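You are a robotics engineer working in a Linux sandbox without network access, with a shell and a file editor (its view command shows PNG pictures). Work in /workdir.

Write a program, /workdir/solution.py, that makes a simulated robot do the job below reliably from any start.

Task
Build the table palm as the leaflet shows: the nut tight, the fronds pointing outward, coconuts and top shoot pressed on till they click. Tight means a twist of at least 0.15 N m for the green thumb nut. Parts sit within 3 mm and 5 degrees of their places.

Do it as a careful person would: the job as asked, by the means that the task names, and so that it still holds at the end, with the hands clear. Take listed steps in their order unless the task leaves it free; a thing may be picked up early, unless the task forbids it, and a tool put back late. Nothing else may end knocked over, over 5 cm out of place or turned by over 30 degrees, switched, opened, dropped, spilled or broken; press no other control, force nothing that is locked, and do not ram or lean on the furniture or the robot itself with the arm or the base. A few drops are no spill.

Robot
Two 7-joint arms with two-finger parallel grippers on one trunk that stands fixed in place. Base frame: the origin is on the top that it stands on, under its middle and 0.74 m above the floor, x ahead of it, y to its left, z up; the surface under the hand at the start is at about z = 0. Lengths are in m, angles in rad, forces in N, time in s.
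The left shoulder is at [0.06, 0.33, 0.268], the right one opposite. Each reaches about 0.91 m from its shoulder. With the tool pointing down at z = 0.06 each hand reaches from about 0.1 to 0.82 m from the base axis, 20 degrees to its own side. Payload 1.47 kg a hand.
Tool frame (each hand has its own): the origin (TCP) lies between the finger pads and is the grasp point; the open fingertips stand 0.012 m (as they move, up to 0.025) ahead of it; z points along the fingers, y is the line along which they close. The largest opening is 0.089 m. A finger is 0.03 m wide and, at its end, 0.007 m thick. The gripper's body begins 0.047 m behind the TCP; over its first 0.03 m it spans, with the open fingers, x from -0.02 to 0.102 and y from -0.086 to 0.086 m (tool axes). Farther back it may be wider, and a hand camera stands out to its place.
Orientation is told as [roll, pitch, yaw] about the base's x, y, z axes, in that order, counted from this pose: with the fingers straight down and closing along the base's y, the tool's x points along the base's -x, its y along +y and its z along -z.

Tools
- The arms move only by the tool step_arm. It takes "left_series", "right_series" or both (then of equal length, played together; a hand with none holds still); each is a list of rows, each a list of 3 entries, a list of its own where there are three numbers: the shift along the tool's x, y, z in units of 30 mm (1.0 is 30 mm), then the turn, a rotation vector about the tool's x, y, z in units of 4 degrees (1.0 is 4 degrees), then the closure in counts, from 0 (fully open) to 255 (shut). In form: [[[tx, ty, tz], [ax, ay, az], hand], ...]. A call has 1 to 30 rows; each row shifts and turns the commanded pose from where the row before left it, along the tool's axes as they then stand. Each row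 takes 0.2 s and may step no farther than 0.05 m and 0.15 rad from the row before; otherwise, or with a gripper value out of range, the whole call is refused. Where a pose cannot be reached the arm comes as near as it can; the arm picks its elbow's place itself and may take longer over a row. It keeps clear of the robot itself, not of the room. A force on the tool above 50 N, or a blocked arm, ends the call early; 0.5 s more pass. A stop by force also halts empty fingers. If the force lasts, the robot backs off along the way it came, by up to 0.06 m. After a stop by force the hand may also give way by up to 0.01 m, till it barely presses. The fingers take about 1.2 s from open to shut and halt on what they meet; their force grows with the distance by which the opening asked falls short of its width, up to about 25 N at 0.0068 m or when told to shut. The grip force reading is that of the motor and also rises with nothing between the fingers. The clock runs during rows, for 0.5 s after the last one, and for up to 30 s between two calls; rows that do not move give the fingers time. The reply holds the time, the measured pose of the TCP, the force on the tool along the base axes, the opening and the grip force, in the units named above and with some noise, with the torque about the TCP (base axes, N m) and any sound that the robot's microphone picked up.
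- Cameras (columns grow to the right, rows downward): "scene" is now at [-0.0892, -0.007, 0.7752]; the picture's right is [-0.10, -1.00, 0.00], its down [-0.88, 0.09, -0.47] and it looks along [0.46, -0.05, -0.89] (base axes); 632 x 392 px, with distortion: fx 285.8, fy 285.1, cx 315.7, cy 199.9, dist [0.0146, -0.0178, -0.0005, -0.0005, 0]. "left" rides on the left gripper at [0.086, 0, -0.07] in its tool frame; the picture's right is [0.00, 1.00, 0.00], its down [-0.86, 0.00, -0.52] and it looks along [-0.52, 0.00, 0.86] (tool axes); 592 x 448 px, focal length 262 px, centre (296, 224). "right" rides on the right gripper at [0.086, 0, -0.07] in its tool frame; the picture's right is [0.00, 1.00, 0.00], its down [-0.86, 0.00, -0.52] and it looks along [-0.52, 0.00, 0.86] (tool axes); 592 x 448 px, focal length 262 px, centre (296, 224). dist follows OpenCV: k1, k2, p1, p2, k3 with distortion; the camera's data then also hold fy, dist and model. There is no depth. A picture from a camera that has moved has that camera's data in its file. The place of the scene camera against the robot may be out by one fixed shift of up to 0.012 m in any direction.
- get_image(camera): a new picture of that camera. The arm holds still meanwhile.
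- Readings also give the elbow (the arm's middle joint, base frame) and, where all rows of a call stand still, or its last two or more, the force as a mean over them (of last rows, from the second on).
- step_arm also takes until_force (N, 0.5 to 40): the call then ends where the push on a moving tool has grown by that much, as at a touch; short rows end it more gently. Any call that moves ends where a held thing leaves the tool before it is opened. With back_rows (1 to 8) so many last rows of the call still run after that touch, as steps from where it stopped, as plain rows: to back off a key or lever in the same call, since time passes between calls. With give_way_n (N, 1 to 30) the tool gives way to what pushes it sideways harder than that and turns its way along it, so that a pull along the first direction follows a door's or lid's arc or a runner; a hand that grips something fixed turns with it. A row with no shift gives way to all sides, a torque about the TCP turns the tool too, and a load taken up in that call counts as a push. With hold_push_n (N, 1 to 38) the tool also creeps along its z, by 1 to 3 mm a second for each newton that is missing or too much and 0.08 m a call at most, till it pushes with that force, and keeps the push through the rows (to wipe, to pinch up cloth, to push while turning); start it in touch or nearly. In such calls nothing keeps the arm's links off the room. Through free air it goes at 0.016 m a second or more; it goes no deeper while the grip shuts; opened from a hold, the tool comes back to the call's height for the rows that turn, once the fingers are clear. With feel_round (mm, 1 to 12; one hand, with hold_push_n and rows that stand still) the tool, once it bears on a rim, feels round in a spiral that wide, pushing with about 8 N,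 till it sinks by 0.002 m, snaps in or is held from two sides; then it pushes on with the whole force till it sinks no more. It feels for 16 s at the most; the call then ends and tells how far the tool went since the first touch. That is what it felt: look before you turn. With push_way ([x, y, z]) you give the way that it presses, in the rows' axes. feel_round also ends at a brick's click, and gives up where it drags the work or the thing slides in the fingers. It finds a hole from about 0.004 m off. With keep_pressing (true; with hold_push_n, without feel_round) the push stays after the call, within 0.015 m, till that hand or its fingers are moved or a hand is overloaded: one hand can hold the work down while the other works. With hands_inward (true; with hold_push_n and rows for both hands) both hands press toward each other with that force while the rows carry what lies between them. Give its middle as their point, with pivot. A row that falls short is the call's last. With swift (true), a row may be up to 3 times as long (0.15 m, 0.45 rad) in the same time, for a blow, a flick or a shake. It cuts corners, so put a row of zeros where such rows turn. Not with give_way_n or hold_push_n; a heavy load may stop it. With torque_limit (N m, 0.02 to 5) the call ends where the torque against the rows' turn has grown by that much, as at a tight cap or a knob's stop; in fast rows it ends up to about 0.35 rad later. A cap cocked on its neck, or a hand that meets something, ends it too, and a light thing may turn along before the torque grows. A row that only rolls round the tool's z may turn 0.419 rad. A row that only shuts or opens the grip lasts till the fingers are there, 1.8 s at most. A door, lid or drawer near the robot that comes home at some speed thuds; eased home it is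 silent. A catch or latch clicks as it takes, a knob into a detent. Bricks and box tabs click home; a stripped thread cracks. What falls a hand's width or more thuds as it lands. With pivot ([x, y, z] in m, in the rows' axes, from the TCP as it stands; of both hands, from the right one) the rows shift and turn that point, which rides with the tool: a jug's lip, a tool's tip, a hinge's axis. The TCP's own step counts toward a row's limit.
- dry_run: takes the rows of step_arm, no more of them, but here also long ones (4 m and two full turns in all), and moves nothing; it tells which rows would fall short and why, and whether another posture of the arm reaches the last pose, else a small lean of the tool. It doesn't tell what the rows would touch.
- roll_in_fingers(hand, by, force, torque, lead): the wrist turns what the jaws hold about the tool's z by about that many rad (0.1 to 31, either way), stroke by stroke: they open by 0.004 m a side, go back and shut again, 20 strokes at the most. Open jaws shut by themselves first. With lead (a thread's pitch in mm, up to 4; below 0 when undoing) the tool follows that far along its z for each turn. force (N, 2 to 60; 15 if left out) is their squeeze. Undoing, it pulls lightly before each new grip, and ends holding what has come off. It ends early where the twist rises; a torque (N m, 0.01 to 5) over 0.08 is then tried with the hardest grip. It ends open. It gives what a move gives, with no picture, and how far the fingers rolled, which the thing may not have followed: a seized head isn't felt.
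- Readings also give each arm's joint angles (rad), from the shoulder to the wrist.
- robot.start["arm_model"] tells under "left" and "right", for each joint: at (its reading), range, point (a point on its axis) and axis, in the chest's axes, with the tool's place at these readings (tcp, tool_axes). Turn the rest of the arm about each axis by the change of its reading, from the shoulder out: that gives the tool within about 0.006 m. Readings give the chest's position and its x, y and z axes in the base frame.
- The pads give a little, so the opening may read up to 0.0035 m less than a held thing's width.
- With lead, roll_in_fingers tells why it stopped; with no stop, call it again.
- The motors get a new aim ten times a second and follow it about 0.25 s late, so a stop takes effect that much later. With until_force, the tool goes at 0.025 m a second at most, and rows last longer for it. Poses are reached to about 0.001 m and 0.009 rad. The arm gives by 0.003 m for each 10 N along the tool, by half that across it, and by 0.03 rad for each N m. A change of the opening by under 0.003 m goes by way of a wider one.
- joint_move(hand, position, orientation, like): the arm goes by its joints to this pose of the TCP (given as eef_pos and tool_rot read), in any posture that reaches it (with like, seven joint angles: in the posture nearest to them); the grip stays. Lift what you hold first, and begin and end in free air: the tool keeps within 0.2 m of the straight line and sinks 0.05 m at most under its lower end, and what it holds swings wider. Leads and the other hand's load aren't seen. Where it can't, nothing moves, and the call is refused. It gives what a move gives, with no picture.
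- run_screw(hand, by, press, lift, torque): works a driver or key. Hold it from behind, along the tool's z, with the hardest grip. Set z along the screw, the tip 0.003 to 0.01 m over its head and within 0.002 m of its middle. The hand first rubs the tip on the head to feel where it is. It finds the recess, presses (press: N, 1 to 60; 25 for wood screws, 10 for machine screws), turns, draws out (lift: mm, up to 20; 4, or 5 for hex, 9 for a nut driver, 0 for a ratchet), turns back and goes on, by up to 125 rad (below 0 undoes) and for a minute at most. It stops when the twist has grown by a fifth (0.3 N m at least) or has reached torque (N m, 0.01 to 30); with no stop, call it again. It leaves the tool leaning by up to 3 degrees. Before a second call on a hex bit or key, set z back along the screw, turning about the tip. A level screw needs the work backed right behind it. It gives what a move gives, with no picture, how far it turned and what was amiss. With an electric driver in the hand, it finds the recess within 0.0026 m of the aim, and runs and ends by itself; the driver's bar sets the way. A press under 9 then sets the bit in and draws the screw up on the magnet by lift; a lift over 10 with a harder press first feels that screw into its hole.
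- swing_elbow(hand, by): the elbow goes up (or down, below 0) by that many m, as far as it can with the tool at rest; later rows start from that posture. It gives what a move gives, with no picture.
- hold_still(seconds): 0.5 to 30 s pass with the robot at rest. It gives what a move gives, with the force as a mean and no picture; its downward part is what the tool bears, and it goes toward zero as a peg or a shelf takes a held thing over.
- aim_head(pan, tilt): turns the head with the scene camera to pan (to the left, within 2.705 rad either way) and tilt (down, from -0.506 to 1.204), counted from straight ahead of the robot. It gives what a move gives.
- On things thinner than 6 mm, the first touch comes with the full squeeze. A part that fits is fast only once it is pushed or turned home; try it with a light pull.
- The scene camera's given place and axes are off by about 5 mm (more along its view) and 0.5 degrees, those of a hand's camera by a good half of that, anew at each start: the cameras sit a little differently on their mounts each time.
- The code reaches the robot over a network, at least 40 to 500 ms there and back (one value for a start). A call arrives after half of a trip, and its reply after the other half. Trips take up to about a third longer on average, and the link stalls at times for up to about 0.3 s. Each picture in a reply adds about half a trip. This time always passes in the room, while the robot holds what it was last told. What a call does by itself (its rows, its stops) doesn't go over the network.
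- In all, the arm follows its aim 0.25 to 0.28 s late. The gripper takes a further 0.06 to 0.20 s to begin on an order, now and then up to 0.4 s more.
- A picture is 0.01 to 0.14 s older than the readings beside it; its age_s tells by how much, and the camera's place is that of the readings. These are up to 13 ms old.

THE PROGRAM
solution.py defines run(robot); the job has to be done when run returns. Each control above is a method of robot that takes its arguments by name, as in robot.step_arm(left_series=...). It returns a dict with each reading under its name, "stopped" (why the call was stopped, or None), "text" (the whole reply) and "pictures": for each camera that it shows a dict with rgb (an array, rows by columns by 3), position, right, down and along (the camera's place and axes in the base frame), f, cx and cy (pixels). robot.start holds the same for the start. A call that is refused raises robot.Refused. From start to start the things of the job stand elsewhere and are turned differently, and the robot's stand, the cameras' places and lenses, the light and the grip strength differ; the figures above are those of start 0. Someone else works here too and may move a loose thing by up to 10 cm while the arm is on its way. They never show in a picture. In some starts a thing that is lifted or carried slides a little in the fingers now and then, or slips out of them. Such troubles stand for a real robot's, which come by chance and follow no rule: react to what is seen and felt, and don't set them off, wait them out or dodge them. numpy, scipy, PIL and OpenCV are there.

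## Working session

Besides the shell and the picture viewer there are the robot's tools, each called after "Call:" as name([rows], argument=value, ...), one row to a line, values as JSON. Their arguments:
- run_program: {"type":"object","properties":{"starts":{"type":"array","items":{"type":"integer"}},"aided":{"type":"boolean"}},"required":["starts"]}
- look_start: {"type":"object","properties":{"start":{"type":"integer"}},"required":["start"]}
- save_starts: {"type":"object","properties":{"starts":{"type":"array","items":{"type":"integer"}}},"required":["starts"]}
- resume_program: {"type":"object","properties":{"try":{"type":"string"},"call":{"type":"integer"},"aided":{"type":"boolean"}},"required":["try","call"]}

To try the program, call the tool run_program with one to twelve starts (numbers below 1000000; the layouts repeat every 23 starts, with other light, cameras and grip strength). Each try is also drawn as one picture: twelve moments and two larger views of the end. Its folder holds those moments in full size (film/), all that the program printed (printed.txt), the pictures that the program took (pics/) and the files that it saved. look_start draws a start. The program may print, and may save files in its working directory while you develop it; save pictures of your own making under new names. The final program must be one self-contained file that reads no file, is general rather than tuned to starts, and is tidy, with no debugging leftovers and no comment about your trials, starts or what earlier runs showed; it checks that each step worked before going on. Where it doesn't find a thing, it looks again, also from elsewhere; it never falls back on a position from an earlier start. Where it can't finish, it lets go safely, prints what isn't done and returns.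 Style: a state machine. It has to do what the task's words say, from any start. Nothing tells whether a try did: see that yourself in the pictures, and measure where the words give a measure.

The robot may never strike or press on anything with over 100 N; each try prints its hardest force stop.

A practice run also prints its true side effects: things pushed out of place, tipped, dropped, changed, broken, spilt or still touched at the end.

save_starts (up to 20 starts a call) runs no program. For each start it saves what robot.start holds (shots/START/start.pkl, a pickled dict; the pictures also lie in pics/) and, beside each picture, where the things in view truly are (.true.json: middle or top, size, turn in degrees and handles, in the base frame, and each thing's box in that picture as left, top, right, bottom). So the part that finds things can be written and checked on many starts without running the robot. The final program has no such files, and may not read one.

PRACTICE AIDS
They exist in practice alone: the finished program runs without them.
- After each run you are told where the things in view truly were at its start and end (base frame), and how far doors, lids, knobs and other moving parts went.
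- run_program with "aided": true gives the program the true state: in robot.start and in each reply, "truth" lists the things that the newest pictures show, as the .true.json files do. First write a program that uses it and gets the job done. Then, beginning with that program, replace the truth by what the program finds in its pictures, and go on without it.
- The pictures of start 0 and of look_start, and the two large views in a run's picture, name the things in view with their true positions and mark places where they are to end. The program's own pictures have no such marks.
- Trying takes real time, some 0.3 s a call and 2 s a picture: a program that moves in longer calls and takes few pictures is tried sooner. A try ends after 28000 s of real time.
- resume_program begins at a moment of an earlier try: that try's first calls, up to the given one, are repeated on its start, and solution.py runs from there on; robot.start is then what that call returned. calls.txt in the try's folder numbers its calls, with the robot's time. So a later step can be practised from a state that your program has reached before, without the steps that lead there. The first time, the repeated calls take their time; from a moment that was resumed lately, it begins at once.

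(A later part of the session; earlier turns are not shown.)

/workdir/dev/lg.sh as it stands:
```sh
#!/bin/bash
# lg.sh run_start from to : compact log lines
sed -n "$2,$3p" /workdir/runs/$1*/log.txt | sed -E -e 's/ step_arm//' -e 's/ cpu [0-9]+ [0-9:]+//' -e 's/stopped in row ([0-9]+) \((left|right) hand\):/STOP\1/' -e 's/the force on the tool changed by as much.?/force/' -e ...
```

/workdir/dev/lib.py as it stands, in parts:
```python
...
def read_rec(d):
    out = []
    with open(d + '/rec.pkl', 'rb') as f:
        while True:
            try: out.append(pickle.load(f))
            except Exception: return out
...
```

```bash
cd /workdir/dev; grep -n TROUBLE ../runs/022_start136/log.txt | head -3; n=$(grep -n TROUBLE ../runs/022_start136/log.txt | head -1 | cut -d: -f1); ./lg.sh 022_start136 $((n-32)) $((n+30)) 260
```

```text
79:!! TROUBLE Setback('stopped on the way')
249:!! TROUBLE Setback('no way there')
262:!! TROUBLE Setback('no way there')
 #63 98.8 r n10 [0.2578 0.1807 0.2118] F[0.0 -0.8 -0.7] M[-0.01 0.04 0.0] g0.0000/18 
 #66 105.2 r n24 [0.2616 0.2183 0.2488] F[0.3 0.1 -0.1] M[0.02 -0.01 0.03] g0.0000/18 
 #69 112.0 r n30 [0.2127 0.063 0.2478] F[-0.8 0.2 0.5] M[0.03 -0.01 0.01] g0.0000/18 
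 #70 114.8 r n11 [0.2754 0.2203 0.2503] F[0.3 -0.1 -0.4] M[-0.02 0.0 0.0] g0.0000/18 
 #73 118.0 r n12 [0.2717 0.2147 0.2481] F[-0.5 0.1 0.3] M[0.02 0.03 -0.02] g0.0000/18 
palm 0.54 [ 0.3 -2.8 -0.5 -0.4 0.3 -1.1]
== choose call 74
== locate large ring call 74
 #76 122.2 r n9 [0.2699 0.036 0.4014] F[-0.2 -0.3 0.6] M[0.0 0.02 0.01] g0.0000/17 
 #77 125.7 joint_move {'hand': 'right' 'position': [0.2171868710310265 -0.7614742607441997 0.40091465058708037] 'orientation': [0.0 0.0 1.9198621771937623] 'like': [-1.2216836721633286 -0.03191916247340503 0.0 1.5829094335763028 -7.094536510819126e-05 1.590625
 #78 128.5 joint_move {'hand': 'left' 'position': [0.38060800373811193 0.05877050449338322 0.3996747543520617] 'orientation': [0.0 0.0 1.4660765716752373] 'like': [0.700894429301149 -0.16929456876777652 0.0 1.7292900541648872 3.862749520103425e-05 1.5814969039
 #80 133.2 l n16 [0.5266 -0.0631 0.0978] F[1.1 -0.4 -0.1] M[0.02 0.0 0.0] g0.0000/19 
 #83 137.4 l n17 [0.4945 -0.0613 0.1282] F[-0.8 0.0 0.2] M[0.0 -0.01 0.03] g0.0000/18 
locate 0.55 survey 0.58
== plan large ring call 84
== take large ring call 84
step take:l 1.4 a-37/6 > mount:l 0.7 a-37/6 open 64 at [522. -65. 0.] tool [-102. -37. 0.] out [ 0. -0. 0.04]
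 #85 140.0 l n1 [0.4943 -0.0609 0.1279] F[-0.9 0.3 -0.1] M[-0.02 0.05 -0.01] g0.0633/0 
 #87 144.9 l n21 [0.5216 -0.0685 0.0691] F[0.4 -0.4 0.3] M[0.01 0.0 0.03] g0.0633/0 
hover 0.55
 refit [-0. 0.2 0. -0. 0. 0. ]
 #89 147.7 {uf: 5} l n10 [0.5209 -0.0721 0.0313] F[0.2 -0.3 -0.3] M[-0.01 -0.03 -0.01] g0.0633/0 
 #90 148.9 {uf: 5} l n3 [0.5213 -0.0708 0.0295] F[0.1 -0.7 -0.1] M[0.01 0.04 0.04] g0.0633/0 
 #91 150.8 l n1 [0.5213 -0.0708 0.0295] F[-0.2 0.1 0.8] M[0.0 0.01 -0.02] g0.0492/22 
 #92 151.6 l n1 [0.5213 -0.0708 0.0295] F[-0.1 -0.3 -0.4] M[0.0 -0.04 -0.02] g0.0492/22 
gap 49.2 of 50.2 [ 0.1 0.2 1.2 0.2 -0. 1.5]
in hand 0.48/0.45/0.00 [-0.2 0.1 1.5 0.3 0.4 -0.1]
 #94 153.4 l n5 [0.5219 -0.0723 0.069] F[0.9 -0.4 -0.1] M[-0.02 0.02 -0.03] g0.0492/23 
== proceed large ring call 94
step mount:l 0.3 a-37/6 open 64 at [271. 220. 24.] tool [-30. -37. 0.] out None
== bring large ring call 94
 #96 155.2 l n21 [0.522 -0.0699 0.2196] F[0.7 0.1 -0.1] M[0.0 -0.02 0.03] g0.0492/22 ['left hand out of reach approached as far as the arm can: row 5 (row 5: the arm is stretched; short by 0.02 m and 0.0 rad)']
!! TROUBLE Setback('stopped on the way')
== recover large ring call 96
 #97 156.2 l n2 [0.5222 -0.07 0.2195] F[0.0 -0.8 -0.9] M[0.02 0.0 -0.02] g0.0492/23 
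== proceed large ring call 97
step mount:l 1.9 a-37/6 open 64 at [271. 220. 24.] tool [ -0. -37. 0.] out None
== bring large ring call 97
 #100 163.3 l n30 [0.2741 0.2191 0.2463] F[0.6 0.6 0.0] M[0.0 -0.03 -0.02] g0.0492/22 
in hand 0.65/0.60/0.48 [-0.1 -0.2 0.3 0.2 -0.8 -0.1]
target 0.41/0.38 [-0.8 0.7 0. ]
 #102 165.5 {uf: 5} l n7 [0.2737 0.2188 0.2253] F[-0.1 0.3 -0.9] M[-0.05 0.0 0.01] g0.0492/22 
 #103 166.9 {uf: 5} l n4 [0.2763 0.2181 0.2205] F[-0.2 -0.2 -0.4] M[-0.01 0.02 0.01] g0.0492/22 
== enter large ring call 103
over seat [ 0.7 -1. 167.4 -1.6 0.2 -0.4]
 #104 168.7 {uf: 4} l n12 [0.2758 0.2189 0.2149] F[0.5 -0.3 -0.6] M[-0.02 0.01 0.0] g0.0492/22 STOP6 force
 sunk [ 0.2 -0.2 161.8 -1.6 0.2 -0.4]
 #105 171.1 {uf: 9} l n9 [0.2753 0.2194 0.2043] F[-0.4 0.8 0.4] M[0.02 0.01 -0.02] g0.0492/22 
 sunk [ -0.3 0.3 151.2 -0. 0.2 0.4]
entered at peck 0 [0. 0.]
== seat large ring call 105
 #106 177.7 {uf: 12} l n30 [0.2746 0.2197 0.0582] F[-0.4 0.3 -1.0] M[0.0 -0.01 0.02] g0.0492/23 
 sunk [-1. 0.6 5.1 -1.6 0.2 -0.4]
 #107 179.7 {uf: 4} l n11 [0.2744 0.2194 0.0535] F[-0.4 -1.1 0.8] M[-0.04 0.0 0.01] g0.0492/22 STOP7 force
 sunk [-1.2 0.3 0.4 -1.6 0.2 -0.4]
 #108 180.7 l n1 [0.2748 0.2182 0.0536] F[0.0 -0.4 -0.9] M[0.02 0.01 -0.02] g0.0565/0 
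 #109 181.9 l n3 [0.2746 0.2181 0.0646] F[-0.7 0.2 0.4] M[0.01 -0.01 -0.02] g0.0565/0 
 #110 183.5 l n5 [0.2752 0.219 0.0945] F[-0.9 0.1 -0.6] M[0.0 0.01 0.03] g0.0565/0 
== check large ring call 110
sighting large ring 0.77 [-1.7 0.2 -0. 0.1 -0.2 -1. ]
== choose large ring call 111
== locate large ring call 111
 #113 191.2 l n30 [0.1885 0.0525 0.0735] F[-0.4 0.0 0.2] M[-0.03 0.0 0.0] g0.0565/0 
```

View /workdir/runs/022_start136/film.png

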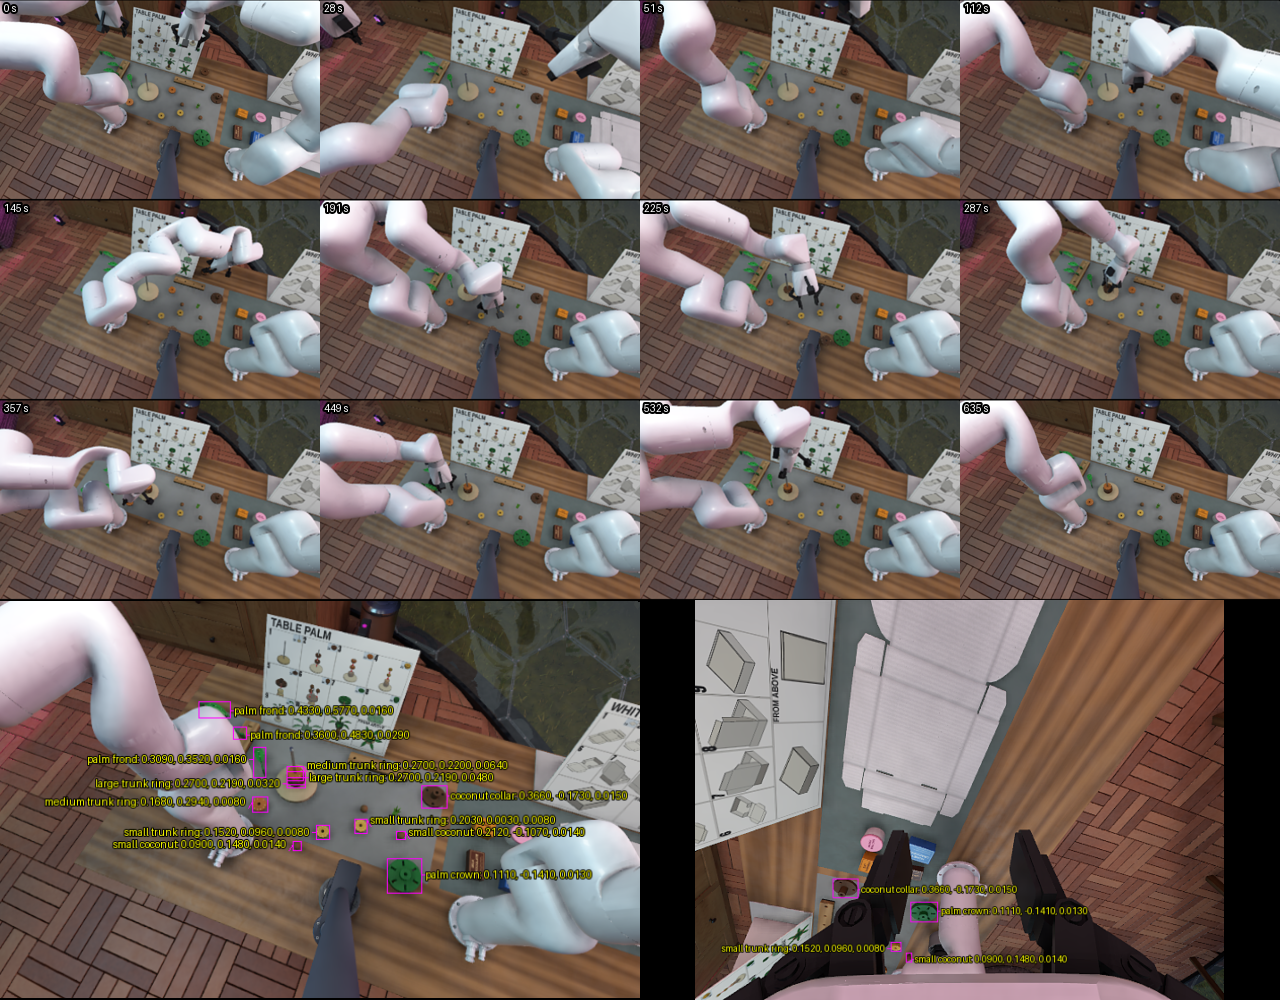

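```bash
cd /workdir/dev; ./lg.sh 022_start136 228 300 200 | grep -v '^$' | cut -c1-170; cat t36.py; cat dr2.py
```

```text
 sunk [1.6 0.1 4.7 2.6 4.4 0. ]
 #220 335.8 {uf: 4} l n10 [0.2763 0.2164 0.0852] F[-2.5 2.9 2.7] M[0.01 -0.05 -0.01] g0.0400/23 STOP8 force
 sunk [ 1.6 0. 0.4 4. 3.6 -1.1]
 #221 337.8 l n1 [0.2763 0.2165 0.0851] F[0.2 -0.1 -0.1] M[0.01 0.0 0.01] g0.0492/0 
 #222 339.0 l n3 [0.2781 0.2147 0.0971] F[-0.2 -0.3 0.7] M[-0.01 0.0 -0.04] g0.0492/0 
 #223 340.6 l n5 [0.2776 0.2156 0.1249] F[0.5 0.2 -0.4] M[-0.02 -0.02 0.01] g0.0492/0 
== check medium ring call 223
sighting medium ring 0.63 [-0.2 0.8 0.2 -0.3 -0. -8.1]
== choose medium ring call 224
== locate medium ring call 224
 #229 344.5 l n12 [0.4309 0.1357 0.3992] F[-0.3 0.0 0.4] M[0.02 -0.03 0.02] g0.0492/0 
 #230 346.3 joint_move {'hand': 'left' 'position': [0.46182560963254277 0.2082014484347204 0.39991770631290996] 'orientation': [0.0 0.0 3.141592653589793] 'like': [0.2927
 #238 350.5 l n15 [0.1928 0.2976 0.1267] F[0.4 -0.5 -0.3] M[0.0 0.0 0.01] g0.0492/0 
 #241 354.7 l n17 [0.1657 0.271 0.125] F[0.0 0.0 0.0] M[0.02 -0.01 0.01] g0.0492/0 
locate 1.02 survey 0.82
== plan medium ring call 242
== take medium ring call 242
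step take:l 2.8 a-27/3 > mount:l 0.5 a-27/3 open 56 at [168. 294. 0.] tool [ 25. -27. -0.] out [ 0. -0. 0.04]
 #243 356.8 l n1 [0.1656 0.271 0.125] F[1.1 0.3 -0.5] M[0.03 -0.01 0.05] g0.0552/0 
 #248 360.6 l n14 [0.4245 0.1248 0.3991] F[-0.2 -0.3 -0.4] M[0.02 0.01 -0.01] g0.0552/0 
 #249 363.4 joint_move {'hand': 'left' 'position': [0.46258733689813153 0.21102287453512023 0.39979942205923685] 'orientation': [0.0 0.0 -2.7126775158450958] 'like': [0.2
!! TROUBLE Setback('no way there')
== recover medium ring call 252
== choose medium ring call 252
== locate medium ring call 252
 #260 368.6 l n16 [0.1949 0.2955 0.1262] F[0.5 -0.6 -0.4] M[-0.01 -0.02 -0.01] g0.0552/0 
 #263 372.9 l n17 [0.1677 0.2689 0.1238] F[0.0 0.6 0.2] M[0.02 -0.01 0.02] g0.0552/0 
locate 1.03 survey 0.82
== plan medium ring call 264
== take medium ring call 264
step take:l 4.6 a-35/6 > mount:l 1.6 a-35/6 open 56 at [168. 294. 0.] tool [ 54. -35. 0.] out [-0. 0. 0.04]
 #265 374.3 l n1 [0.1677 0.2689 0.1238] F[-0.5 -0.4 -0.2] M[0.0 0.0 0.02] g0.0552/0 
 #270 378.1 l n14 [0.4257 0.1194 0.4001] F[0.6 0.3 0.0] M[-0.02 0.06 0.02] g0.0552/0 
 #271 381.5 joint_move {'hand': 'left' 'position': [0.4642187040331619 0.21564137105096 0.39962856920660583] 'orientation': [0.0 0.0 -2.1930861424305546] 'like': [0.27461
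!! TROUBLE Setback('no way there')
== recover medium ring call 274
== choose medium ring call 274
== locate medium ring call 274
 #282 386.4 l n15 [0.1943 0.2978 0.1239] F[-0.4 -0.3 0.3] M[0.0 0.02 0.05] g0.0552/0 
 #285 390.6 l n17 [0.1685 0.2667 0.1269] F[0.1 -0.5 0.5] M[0.02 -0.01 -0.03] g0.0552/0 
locate 1.01 survey 0.82
== plan medium ring call 286
== take medium ring call 286
step take:l 6.3 a-37/6 > mount:l 2.4 a-37/6 open 56 at [168. 294. -0.] tool [-95. -37. -0.] out [-0. 0. 0.04]
 #287 392.1 l n1 [0.1685 0.2667 0.1269] F[0.5 0.2 0.7] M[0.02 0.0 0.04] g0.0552/0 
 #292 395.9 l n14 [0.4197 0.1188 0.4004] F[-0.1 0.6 0.2] M[0.02 -0.03 0.03] g0.0552/0 
 #293 397.4 joint_move {'hand': 'left' 'position': [0.4514336583035421 0.17781231212732534 0.39965304257888573] 'orientation': [0.0 0.0 1.4778560575738102] 'like': [0.369
!! TROUBLE Setback('no way there')
== recover medium ring call 296
== choose medium ring call 296
== locate medium ring call 296
 #297 400.8 joint_move {'hand': 'left' 'position': [0.21717373384233743 0.7619192168854804 0.39965304257888573] 'orientation': [0.0 0.0 -1.919862177193762] 'like': [-1.22
 #298 404.1 joint_move {'hand': 'right' 'position': [0.26985760510121887 0.03451501440678247 0.40091465058708037] 'orientation': [0.0 0.0 2.8278866784856866] 'like': [1.0
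 #303 408.0 r n15 [0.2381 0.2952 0.1714] F[0.4 -0.2 -0.3] M[-0.01 -0.01 -0.04] g0.0000/18 
 #306 411.6 r n14 [0.1893 0.2303 0.168] F[0.0 -0.3 0.3] M[0.02 0.01 -0.03] g0.0000/18 
locate 0.92 survey 0.82
== plan medium ring call 307
== take medium ring call 307
step take:r 8.4 a-27/3 > mount:r 2.8 a-27/3 open 56 at [169. 294. -0.] tool [ 24. -27. 0.] out [-0. 0. 0.04]
 #308 414.0 r n1 [0.1893 0.2303 0.168] F[0.0 -0.7 -0.7] M[0.01 0.02 0.03] g0.0553/0 
 #313 417.4 r n12 [0.27 0.0331 0.4022] F[0.5 0.0 0.7] M[-0.05 -0.03 0.01] g0.0553/0 
 #314 420.0 joint_move {'hand': 'right' 'position': [0.26973184212193096 0.034468464745757155 0.4008769975549091] 'orientation': [0.0 0.0 -3.0588007039453453] 'like': [1.
!! TROUBLE Setback('no way there')
== recover medium ring call 317
== choose medium ring call 317
== locate medium ring call 317
 #318 424.2 joint_move {'hand': 'right' 'position': [0.21706110805173864 -0.7615208104052249 0.4008769975549091] 'orientation': [0.0 0.0 1.9198621771937623] 'like': [-1.2
 #319 427.2 joint_move {'hand': 'left' 'position': [0.45968449082697915 0.20109951271410856 0.39965304257888573] 'orientation': [0.0 0.0 3.141592653589793] 'like': [0.310
 #327 432.2 l n15 [0.1972 0.2954 0.1257] F[-0.4 0.1 -0.6] M[0.04 0.01 0.0] g0.0552/0 
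 #330 436.4 l n17 [0.1669 0.2659 0.1256] F[-0.3 0.3 -0.5] M[0.0 0.02 -0.04] g0.0552/0 
locate 1.00 survey 0.82
== plan medium ring call 331
== take medium ring call 331
from lib import *
import lib,glob
lib.log=lambda *a:None; lib.dev_show=lambda *a:None
def states(d,kind):
    rb=Replay(d)
    for f in sorted(glob.glob(d+'/ck*.pkl'),key=lambda f:int(f.split('ck')[-1][:-4])):
        n=int(f.split('ck')[-1][:-4]); J=Job(rb); st=dev_load(J,f)
        if st.__name__!=kind: continue
        m=max(i for i in range(n+1) if rb._c[i][0]=='get_image'); last=[c[2] for c in rb._c[:m] if 'left_eef_pos' in c[2]][-1]
        for a in J.arms: a.readings=last
        c=rb._c[m][1]['camera']; yield n,J,View(unpack(rb._c[m][2])['pictures'][c],J.arms[c=='right'])
if __name__=='__main__':
  for d in sorted(glob.glob('/workdir/runs/%s*'%sys.argv[1])):
    o=[]
    for n,J,v in states(d,'enter'):
        top=max([p for p in J.table.those('built') if p.shape not in PLUGGED and p.shape is not NUT],key=lambda p:p.pose[2,3])
        w=v.without(J.part.solids); pose=refine(top.shape,top.pose,[w],ON_TABLE)
        far=max(merit(top.shape,refine(top.shape,shift(*c)@top.pose,[w],ON_TABLE),[w]) for c in circle(.02,0,6))
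        o.append('%s>%s %.2f/%.2f/%.2f %.1f'%(J.part.shape.name[:3],top.shape.name[:3],merit(top.shape,top.pose,[w]),merit(top.shape,pose,[w]),far,norm(pose[:2,3]-top.pose[:2,3])*1000))
    print(d[-2:],' | '.join(o))
from lib import *
import glob,collections
out=[]
for d in sorted(glob.glob('/workdir/runs/%s*'%sys.argv[1])):
    C=read_rec(d); last=C[0][2]
    for n,(name,k,r) in enumerate(C):
        if name=='dry_run':
            h='left' if 'left_series' in k else 'right'
            out.append((d[14:],n,h,k[h+'_series'],{a:b for a,b in last.items() if a not in('pictures','text','arm_model')},{a:b for a,b in r.items() if a!='pictures'}))
        elif 'left_eef_pos' in r: last=r
pickle.dump(out,open('dry_%s.pkl'%sys.argv[1],'wb'))
print(len(out)); c=collections.Counter()
for o in out:
    t=o[5].get(o[2]+' hand would fall short')
    if t: c[re.sub(r'-?[\d.]+','#',str(t))[:230]]+=1
for k,v in c.most_common(14): print(v,k)
print([o for o in out if o[5].get(o[2]+' hand would fall short')][0][5])
```

```bash
cd /workdir/dev; cat > u1.py <<'E'
from lib import *
d='/workdir/runs/'+sys.argv[1]; C=read_rec(d); last=C[0][2]
for n,(name,k,r) in enumerate(C):
    if name=='dry_run' and int(sys.argv[2])<=n<=int(sys.argv[3]):
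        h='left' if 'left_series' in k else 'right'
        print(n,h,len(k[h+'_series']),'from',last[h+'_eef_pos'],np.round(last[h+'_joint angles'],2),{a:str(b)[:420] for a,b in r.items() if a not in('pictures','text','stopped')})
    elif 'left_eef_pos' in r: last=r
E
python3 u1.py 022_start136 224 275;  python3 u1.py 022_start136 308 317; python3 u1.py 022_start136 94 96
```

```text
225 left 11 from [0.2776, 0.2156, 0.1249] [ 1.14 -0.08 -0.64  2.44 -0.05  1.38  0.02] {'left hand would fall short': "row 11 (row 11: the arm would meet the robot's body; short by 0.014 m and 0.0 rad; no clear posture reaches the last pose from here; it does with the tool turned by [0.175, -0.192, -0.07] rad about the base axes)"}
226 left 24 from [0.2776, 0.2156, 0.1249] [ 1.14 -0.08 -0.64  2.44 -0.05  1.38  0.02] {'left hand would fall short': "row 24 (row 24: the arm would meet the robot's body; short by 0.012 m and 0.0 rad; no clear posture reaches the last pose from here; it does with the tool turned by [0.175, -0.192, -0.07] rad about the base axes)"}
227 left 20 from [0.2776, 0.2156, 0.1249] [ 1.14 -0.08 -0.64  2.44 -0.05  1.38  0.02] {'left hand would fall short': "row 19, 20 (row 19: the arm would meet the robot's body; short by 0.006 m and 0.0 rad; no clear posture reaches the last pose from here; it does with the tool turned by [0.175, -0.192, -0.07] rad about the base axes)"}
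228 left 11 from [0.2776, 0.2156, 0.1249] [ 1.14 -0.08 -0.64  2.44 -0.05  1.38  0.02] {'every row is in reach': ''}
231 left 16 from [0.462, 0.2077, 0.4002] [ 0.29 -0.17  0.    1.73  0.    1.58  0.3 ] {'left hand would fall short': "row 16 (row 16: the arm would meet the robot's body; short by 0.008 m and 0.0 rad; no clear posture reaches the last pose from here; it does with the tool turned by [0.471, 0.0, -0.227] rad about the base axes)"}
232 left 23 from [0.462, 0.2077, 0.4002] [ 0.29 -0.17  0.    1.73  0.    1.58  0.3 ] {'left hand would fall short': "row 23 (row 23: the arm would meet the robot's body; short by 0.012 m and 0.0 rad; no clear posture reaches the last pose from here; it does with the tool turned by [0.471, 0.0, -0.227] rad about the base axes)"}
233 left 22 from [0.462, 0.2077, 0.4002] [ 0.29 -0.17  0.    1.73  0.    1.58  0.3 ] {'left hand would fall short': "row 21, 22 (row 21: the arm would meet the robot's body; short by 0.005 m and 0.0 rad; no clear posture reaches the last pose from here; it does with the tool turned by [0.471, 0.0, -0.227] rad about the base axes)"}
234 left 15 from [0.462, 0.2077, 0.4002] [ 0.29 -0.17  0.    1.73  0.    1.58  0.3 ] {'left hand would fall short': "row 15 (row 15: the arm would meet the robot's body; short by 0.014 m and 0.0 rad; no clear posture reaches the last pose from here)"}
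235 left 22 from [0.462, 0.2077, 0.4002] [ 0.29 -0.17  0.    1.73  0.    1.58  0.3 ] {'left hand would fall short': "row 22 (row 22: the arm would meet the robot's body; short by 0.015 m and 0.0 rad; no clear posture reaches the last pose from here)"}
236 left 21 from [0.462, 0.2077, 0.4002] [ 0.29 -0.17  0.    1.73  0.    1.58  0.3 ] {'left hand would fall short': "row 21 (row 21: the arm would meet the robot's body; short by 0.014 m and 0.017 rad; no clear posture reaches the last pose from here)"}
237 left 13 from [0.462, 0.2077, 0.4002] [ 0.29 -0.17  0.    1.73  0.    1.58  0.3 ] {'every row is in reach': ''}
240 left 15 from [0.1928, 0.2976, 0.1267] [ 0.22 -0.71 -0.08  2.92  0.02  1.36  0.16] {'every row is in reach': ''}
244 left 19 from [0.1656, 0.271, 0.125] [ 0.92 -1.02  0.13  3.08 -0.17  1.43 -0.65] {'left hand would fall short': "row 18, 19 (row 18: the arm would meet the robot's body; short by 0.003 m and 0.087 rad; no clear posture reaches the last pose from here)"}
245 left 20 from [0.1656, 0.271, 0.125] [ 0.92 -1.02  0.13  3.08 -0.17  1.43 -0.65] {'left hand would fall short': "row 20 (row 20: the arm would meet the robot's body; short by 0.037 m and 0.0 rad; no clear posture reaches the last pose from here)"}
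246 left 17 from [0.1656, 0.271, 0.125] [ 0.92 -1.02  0.13  3.08 -0.17  1.43 -0.65] {'left hand would fall short': "row 17 (row 17: the arm would meet the robot's body; short by 0.036 m and 0.0 rad; no clear posture reaches the last pose from here)"}
247 left 13 from [0.1656, 0.271, 0.125] [ 0.92 -1.02  0.13  3.08 -0.17  1.43 -0.65] {'every row is in reach': ''}
250 left 17 from [0.4627, 0.2109, 0.3999] [ 0.35 -0.17 -0.05  1.73 -0.01  1.58  0.72] {'left hand would fall short': "row 17 (row 17: the arm would meet the robot's body; short by 0.033 m and 0.0 rad; no clear posture reaches the last pose from here; it does with the tool turned by [0.454, -0.192, -0.175] rad about the base axes)"}
251 left 23 from [0.4627, 0.2109, 0.3999] [ 0.35 -0.17 -0.05  1.73 -0.01  1.58  0.72] {'left hand would fall short': "row 23 (row 23: the arm would meet the robot's body; short by 0.036 m and 0.0 rad; no clear posture reaches the last pose from here; it does with the tool turned by [0.454, -0.192, -0.175] rad about the base axes)"}
252 left 23 from [0.4627, 0.2109, 0.3999] [ 0.35 -0.17 -0.05  1.73 -0.01  1.58  0.72] {'left hand would fall short': "row 23 (row 23: the arm would meet the robot's body; short by 0.035 m and 0.0 rad; no clear posture reaches the last pose from here; it does with the tool turned by [0.419, 0.192, -0.244] rad about the base axes)"}
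253 left 15 from [0.4627, 0.2109, 0.3999] [ 0.35 -0.17 -0.05  1.73 -0.01  1.58  0.72] {'left hand would fall short': "row 15 (row 15: the arm would meet the robot's body; short by 0.009 m and 0.0 rad; no clear posture reaches the last pose from here; it does with the tool turned by [0.244, 0.0, -0.105] rad about the base axes)"}
254 left 23 from [0.4627, 0.2109, 0.3999] [ 0.35 -0.17 -0.05  1.73 -0.01  1.58  0.72] {'left hand would fall short': "row 23 (row 23: the arm would meet the robot's body; short by 0.01 m and 0.0 rad; no clear posture reaches the last pose from here; it does with the tool turned by [0.244, 0.0, -0.105] rad about the base axes)"}
255 left 22 from [0.4627, 0.2109, 0.3999] [ 0.35 -0.17 -0.05  1.73 -0.01  1.58  0.72] {'left hand would fall short': "row 22 (row 22: the arm would meet the robot's body; short by 0.011 m and 0.0 rad; no clear posture reaches the last pose from here; it does with the tool turned by [0.244, 0.0, -0.105] rad about the base axes)"}
256 left 15 from [0.4627, 0.2109, 0.3999] [ 0.35 -0.17 -0.05  1.73 -0.01  1.58  0.72] {'left hand would fall short': "row 13, 15 (row 13: the arm would meet the robot's body; short by 0.004 m and 0.0 rad; no clear posture reaches the last pose from here; it does with the tool turned by [0.436, 0.192, -0.227] rad about the base axes)"}
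257 left 24 from [0.4627, 0.2109, 0.3999] [ 0.35 -0.17 -0.05  1.73 -0.01  1.58  0.72] {'left hand would fall short': "row 22, 24 (row 22: the arm would meet the robot's body; short by 0.004 m and 0.0 rad; no clear posture reaches the last pose from here; it does with the tool turned by [0.436, 0.192, -0.227] rad about the base axes)"}
258 left 22 from [0.4627, 0.2109, 0.3999] [ 0.35 -0.17 -0.05  1.73 -0.01  1.58  0.72] {'left hand would fall short': "row 22 (row 22: the arm would meet the robot's body; short by 0.02 m and 0.0 rad; no clear posture reaches the last pose from here; it does with the tool turned by [0.436, 0.192, -0.227] rad about the base axes)"}
259 left 14 from [0.4627, 0.2109, 0.3999] [ 0.35 -0.17 -0.05  1.73 -0.01  1.58  0.72] {'every row is in reach': ''}
262 left 15 from [0.1949, 0.2955, 0.1262] [ 0.29 -0.7  -0.15  2.92 -0.02  1.35  0.2 ] {'every row is in reach': ''}
266 left 30 from [0.1677, 0.2689, 0.1238] [ 0.97 -1.    0.06  3.07 -0.22  1.42 -0.61] {'left hand would fall short': "row 26, 29 (row 26: the arm would meet the robot's body; short by 0.014 m and 0.0 rad; no clear posture reaches the last pose from here)"}
267 left 24 from [0.1677, 0.2689, 0.1238] [ 0.97 -1.    0.06  3.07 -0.22  1.42 -0.61] {'left hand would fall short': "row 22, 23, 24 (row 22: the arm would meet the robot's body; short by 0.033 m and 0.0 rad; no clear posture reaches the last pose from here)"}
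268 left 21 from [0.1677, 0.2689, 0.1238] [ 0.97 -1.    0.06  3.07 -0.22  1.42 -0.61] {'left hand would fall short': "row 19, 20, 21 (row 19: the arm would meet the robot's body; short by 0.028 m and 0.0 rad; no clear posture reaches the last pose from here)"}
269 left 13 from [0.1677, 0.2689, 0.1238] [ 0.97 -1.    0.06  3.07 -0.22  1.42 -0.61] {'every row is in reach': ''}
272 left 20 from [0.4638, 0.2159, 0.4] [ 0.34 -0.18 -0.06  1.74 -0.01  1.58  1.23] {'left hand would fall short': "row 16, 19, 20 (row 16: the arm would meet the robot's body; short by 0.016 m and 0.0 rad; no clear posture reaches the last pose from here)"}
273 left 26 from [0.4638, 0.2159, 0.4] [ 0.34 -0.18 -0.06  1.74 -0.01  1.58  1.23] {'left hand would fall short': "row 22, 23, 24, 25, 26 (row 22: the arm would meet the robot's body; short by 0.025 m and 0.0 rad; no clear posture reaches the last pose from here)"}
274 left 26 from [0.4638, 0.2159, 0.4] [ 0.34 -0.18 -0.06  1.74 -0.01  1.58  1.23] {'left hand would fall short': "row 22, 23, 24, 25, 26 (row 22: the arm would meet the robot's body; short by 0.026 m and 0.0 rad; no clear posture reaches the last pose from here)"}
275 left 14 from [0.4638, 0.2159, 0.4] [ 0.34 -0.18 -0.06  1.74 -0.01  1.58  1.23] {'left hand would fall short': "row 14 (row 14: the arm would meet the robot's body; short by 0.007 m and 0.0 rad; no clear posture reaches the last pose from here; it does with the tool turned by [0.244, 0.0, -0.105] rad about the base axes)"}
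309 right 15 from [0.1893, 0.2303, 0.168] [1.27 0.21 0.03 2.09 0.48 0.52 2.17] {'right hand would fall short': 'row 3, 4, 5, 6, 7 (row 3: the arm would meet the other arm; short by 0.006 m and 0.122 rad; no clear posture reaches the last pose from here; it does with the tool turned by [0.419, 0.192, -0.244] rad about the base axes)'}
310 right 27 from [0.1893, 0.2303, 0.168] [1.27 0.21 0.03 2.09 0.48 0.52 2.17] {'right hand would fall short': 'row 22, 23, 24, 25, 26, 27 (row 22: the arm would meet the other arm; short by 0.008 m and 0.017 rad; no clear posture reaches the last pose from here; it does with the tool turned by [0.419, 0.192, -0.244] rad about the base axes)'}
311 right 18 from [0.1893, 0.2303, 0.168] [1.27 0.21 0.03 2.09 0.48 0.52 2.17] {'right hand would fall short': 'row 15, 16, 17, 18 (row 15: the arm would meet the other arm; short by 0.004 m and 0.0 rad; no clear posture reaches the last pose from here; it does with the tool turned by [0.419, 0.192, -0.244] rad about the base axes)'}
312 right 11 from [0.1893, 0.2303, 0.168] [1.27 0.21 0.03 2.09 0.48 0.52 2.17] {'every row is in reach': ''}
315 right 16 from [0.27, 0.0346, 0.4008] [ 1.09 -0.16 -0.04  1.72 -0.    1.59  0.97] {'right hand would fall short': 'row 12, 13, 14 (row 12: the arm would meet the other arm; short by 0.012 m and 0.017 rad; no clear posture reaches the last pose from here; it does with the tool turned by [0.419, 0.192, -0.244] rad about the base axes)'}
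316 right 20 from [0.27, 0.0346, 0.4008] [ 1.09 -0.16 -0.04  1.72 -0.    1.59  0.97] {'right hand would fall short': 'row 15, 16, 17, 18, 19, 20 (row 15: the arm would meet the other arm; short by 0.008 m and 0.017 rad; no clear posture reaches the last pose from here; it does with the tool turned by [0.419, 0.192, -0.244] rad about the base axes)'}
317 right 27 from [0.27, 0.0346, 0.4008] [ 1.09 -0.16 -0.04  1.72 -0.    1.59  0.97] {'right hand would fall short': 'row 22, 23, 24, 25, 26, 27 (row 22: the arm would meet the other arm; short by 0.034 m and 0.052 rad; no clear posture reaches the last pose from here; it does with the tool turned by [0.419, 0.192, -0.244] rad about the base axes)'}
95 left 19 from [0.5219, -0.0723, 0.069] [ 0.88  1.08  0.06  0.9  -0.52  1.63 -0.77] {'every row is in reach': ''}
```

```bash
cd /workdir/dev; n=$(grep -n TROUBLE ../runs/022_start133/log.txt | head -1 | cut -d: -f1); grep -n TROUBLE ../runs/022_start133/log.txt | head -8; ./lg.sh 022_start133 $((n-100)) $((n+3)) 170 | grep -v '^ sunk' | awk 'NR<52 || NR>68'
```

```text
499:!! TROUBLE Setback('the part did not go in')
572:!! TROUBLE Setback('the part did not go in')
696:!! TROUBLE Setback('the part did not go in')
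773:!! TROUBLE Setback('the part did not go in')
790:!! TROUBLE Setback("the hand can't rise")
795:!! TROUBLE Setback("the hand can't rise")
800:!! TROUBLE Setback("the hand can't rise")
805:!! TROUBLE Setback("the hand can't rise")
 #330 531.1 l n1 [0.3775 -0.147 0.0338] F[0.4 0.8 0.0] M[0.0 0.02 0.01] g0.0200/27 
gap 20.0 of 20.4 [ 0.2 -0. -0.5 -1. 1.7 -2.9]
in hand 0.40/0.36/0.00 [-0.4 -0. -1.4 0.1 -0.4 -0.1]
 #332 532.8 l n5 [0.3773 -0.1473 0.0735] F[0.7 0.3 -0.1] M[0.0 -0.02 -0.01] g0.0200/27 
== proceed coconut call 332
step mount:l 1.6 a0/0 open 34 at [320. -56. 121.] tool [-73. 0. -0.] out None
== bring coconut call 332
 #334 536.0 l n12 [0.3203 -0.0581 0.1917] F[-0.4 0.2 0.0] M[0.0 0.03 0.0] g0.0200/27 
in hand 0.36/0.34/0.40 [-0.1 -0. 0.3 0.1 0. -0.1]
target 0.66/0.65 [-0.1 0.1 -0. ]
 #336 538.2 {uf: 5} l n7 [0.3196 -0.0576 0.1692] F[0.0 -0.1 0.0] M[0.0 -0.02 0.0] g0.0200/27 
 #337 539.4 {uf: 5} l n3 [0.3208 -0.0567 0.1655] F[-0.6 -0.1 -0.5] M[0.01 0.03 0.0] g0.0200/27 
== enter coconut call 337
over seat [ 0.5 0.3 10.9 -4.8 -1.4 1. ]
 #338 541.4 {uf: 4} l n11 [0.3211 -0.0589 0.1606] F[0.3 0.2 1.0] M[0.02 -0.01 0.0] g0.0200/26 STOP7 force
 #339 543.3 {uf: 9} l n8 [0.3214 -0.0589 0.1603] F[-0.4 0.6 1.7] M[0.0 -0.05 -0.01] g0.0200/27 STOP7 force
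 #340 544.7 l n4 [0.3203 -0.0587 0.1635] F[-0.1 0.3 -0.7] M[0.02 0.0 0.02] g0.0200/26 
 #341 546.3 {uf: 4} l n9 [0.3207 -0.0592 0.1601] F[0.3 -0.2 -0.6] M[0.0 0.03 -0.01] g0.0200/27 STOP5 force
 #342 547.7 l n4 [0.3197 -0.0554 0.1659] F[-0.2 -2.8 0.2] M[-0.06 0.0 -0.01] g0.0200/26 
 #343 549.1 {uf: 4} l n11 [0.3202 -0.0552 0.1627] F[1.2 -1.7 -0.3] M[-0.01 -0.06 0.01] g0.0200/27 STOP4 force
 #344 550.5 l n4 [0.3214 -0.0566 0.1659] F[-0.2 -0.3 0.5] M[0.02 0.01 0.01] g0.0200/27 
 #345 552.6 {uf: 4} l n11 [0.3229 -0.0573 0.1605] F[0.0 -0.3 -0.2] M[-0.03 -0.02 0.03] g0.0200/27 STOP8 force
 #346 554.2 {uf: 9} l n7 [0.3225 -0.0567 0.1604] F[0.2 0.4 1.6] M[0.03 0.03 -0.01] g0.0200/27 STOP5 force
 #347 555.6 l n4 [0.3184 -0.0591 0.1653] F[0.1 -0.1 0.4] M[0.01 -0.01 0.01] g0.0200/27 
 #348 557.5 {uf: 4} l n11 [0.3188 -0.059 0.16] F[0.1 0.4 1.2] M[0.05 0.05 0.02] g0.0200/27 STOP6 force
 #349 559.5 {uf: 9} l n7 [0.319 -0.0591 0.1598] F[-0.1 -0.2 2.0] M[0.03 -0.01 0.0] g0.0200/28 STOP6 force
 #350 560.9 l n4 [0.3206 -0.0551 0.1649] F[0.3 -0.2 0.5] M[0.0 0.02 -0.03] g0.0200/27 
 #351 562.6 {uf: 4} l n10 [0.321 -0.0551 0.1609] F[-0.7 -0.7 0.3] M[0.02 0.01 0.02] g0.0200/26 STOP6 force
 #352 564.4 {uf: 9} l n8 [0.3219 -0.0558 0.1605] F[0.2 0.3 1.2] M[0.04 0.0 -0.03] g0.0200/27 STOP6 force
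 #353 565.8 l n4 [0.3171 -0.0569 0.1659] F[0.1 -0.3 0.1] M[0.03 -0.02 -0.03] g0.0200/27 
 #354 567.5 {uf: 4} l n11 [0.3181 -0.0566 0.1612] F[1.3 -1.1 1.8] M[-0.34 -0.2 -0.07] g0.0200/27 STOP6 force
 #355 569.3 {uf: 9} l n8 [0.3175 -0.0571 0.161] F[0.9 -1.1 2.6] M[0.01 -0.03 0.02] g0.0200/27 STOP6 force
 #356 570.7 l n4 [0.3227 -0.0577 0.1644] F[1.0 0.3 0.3] M[0.01 -0.02 -0.01] g0.0200/27 
 #357 572.6 {uf: 4} l n10 [0.323 -0.0589 0.1604] F[0.1 0.1 0.7] M[0.02 0.01 0.03] g0.0200/28 STOP7 force
 #358 574.4 {uf: 9} l n7 [0.3233 -0.0593 0.1602] F[-1.1 -0.2 2.0] M[-0.04 0.04 0.0] g0.0200/27 STOP6 force
 #359 575.8 l n4 [0.3195 -0.0597 0.165] F[-0.9 -0.1 0.1] M[0.02 0.0 0.01] g0.0200/26 
 #360 577.8 {uf: 4} l n10 [0.3198 -0.0587 0.1602] F[-0.9 0.2 0.8] M[0.02 0.0 -0.02] g0.0200/27 STOP7 force
 #361 579.4 {uf: 9} l n7 [0.3195 -0.0601 0.1601] F[0.0 0.7 2.1] M[0.03 -0.03 0.01] g0.0200/27 STOP5 force
 #362 580.8 l n4 [0.3206 -0.0543 0.1661] F[1.9 -2.8 -0.1] M[-0.07 -0.05 -0.04] g0.0200/27 
 #363 582.3 {uf: 4} l n11 [0.321 -0.0541 0.1631] F[3.2 -3.4 -1.2] M[-0.09 -0.05 -0.03] g0.0200/27 STOP4 force
 #364 583.7 l n4 [0.3186 -0.0549 0.167] F[3.3 -5.4 -1.2] M[-0.12 -0.08 -0.13] g0.0200/26 
 #365 585.5 {uf: 4} l n12 [0.3182 -0.056 0.1615] F[1.8 -3.0 -1.5] M[-0.07 -0.03 -0.06] g0.0200/27 STOP6 force
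 #366 587.5 {uf: 9} l n8 [0.3179 -0.0562 0.1614] F[1.2 -2.8 -0.1] M[-0.02 -0.02 -0.06] g0.0200/27 STOP6 force
 #367 588.9 l n4 [0.3229 -0.0527 0.1661] F[0.7 -1.1 -0.8] M[-0.05 -0.02 -0.02] g0.0200/27 
 #368 590.8 {uf: 4} l n11 [0.3228 -0.0541 0.1605] F[0.4 0.2 0.9] M[-0.01 0.0 0.02] g0.0200/27 STOP6 force
 #369 592.4 {uf: 9} l n7 [0.3227 -0.0539 0.1606] F[0.0 -1.2 0.1] M[0.01 0.06 0.05] g0.0200/27 STOP5 force
 #370 593.8 l n4 [0.3168 -0.0579 0.1644] F[0.6 0.1 -0.6] M[0.0 0.0 -0.04] g0.0200/27 
 #371 595.9 {uf: 4} l n10 [0.3175 -0.0584 0.1604] F[0.7 -0.1 0.8] M[0.0 0.03 0.01] g0.0200/27 STOP7 force
 #372 597.6 {uf: 9} l n7 [0.3174 -0.0581 0.1604] F[-0.1 -0.8 0.0] M[0.01 0.0 -0.05] g0.0200/27 STOP5 force
 #373 599.0 l n4 [0.3215 -0.0605 0.1656] F[0.6 -0.4 -0.4] M[0.02 -0.02 -0.02] g0.0200/27 
 #374 601.0 {uf: 4} l n11 [0.3221 -0.0614 0.1602] F[-0.7 -0.4 0.7] M[0.0 0.0 -0.01] g0.0200/27 STOP7 force
== recover coconut call 389
 #390 628.2 l n2 [0.3156 -0.0568 0.192] F[1.2 -4.5 -1.5] M[-0.06 -0.03 -0.06] g0.0200/27 
== proceed coconut call 390
```

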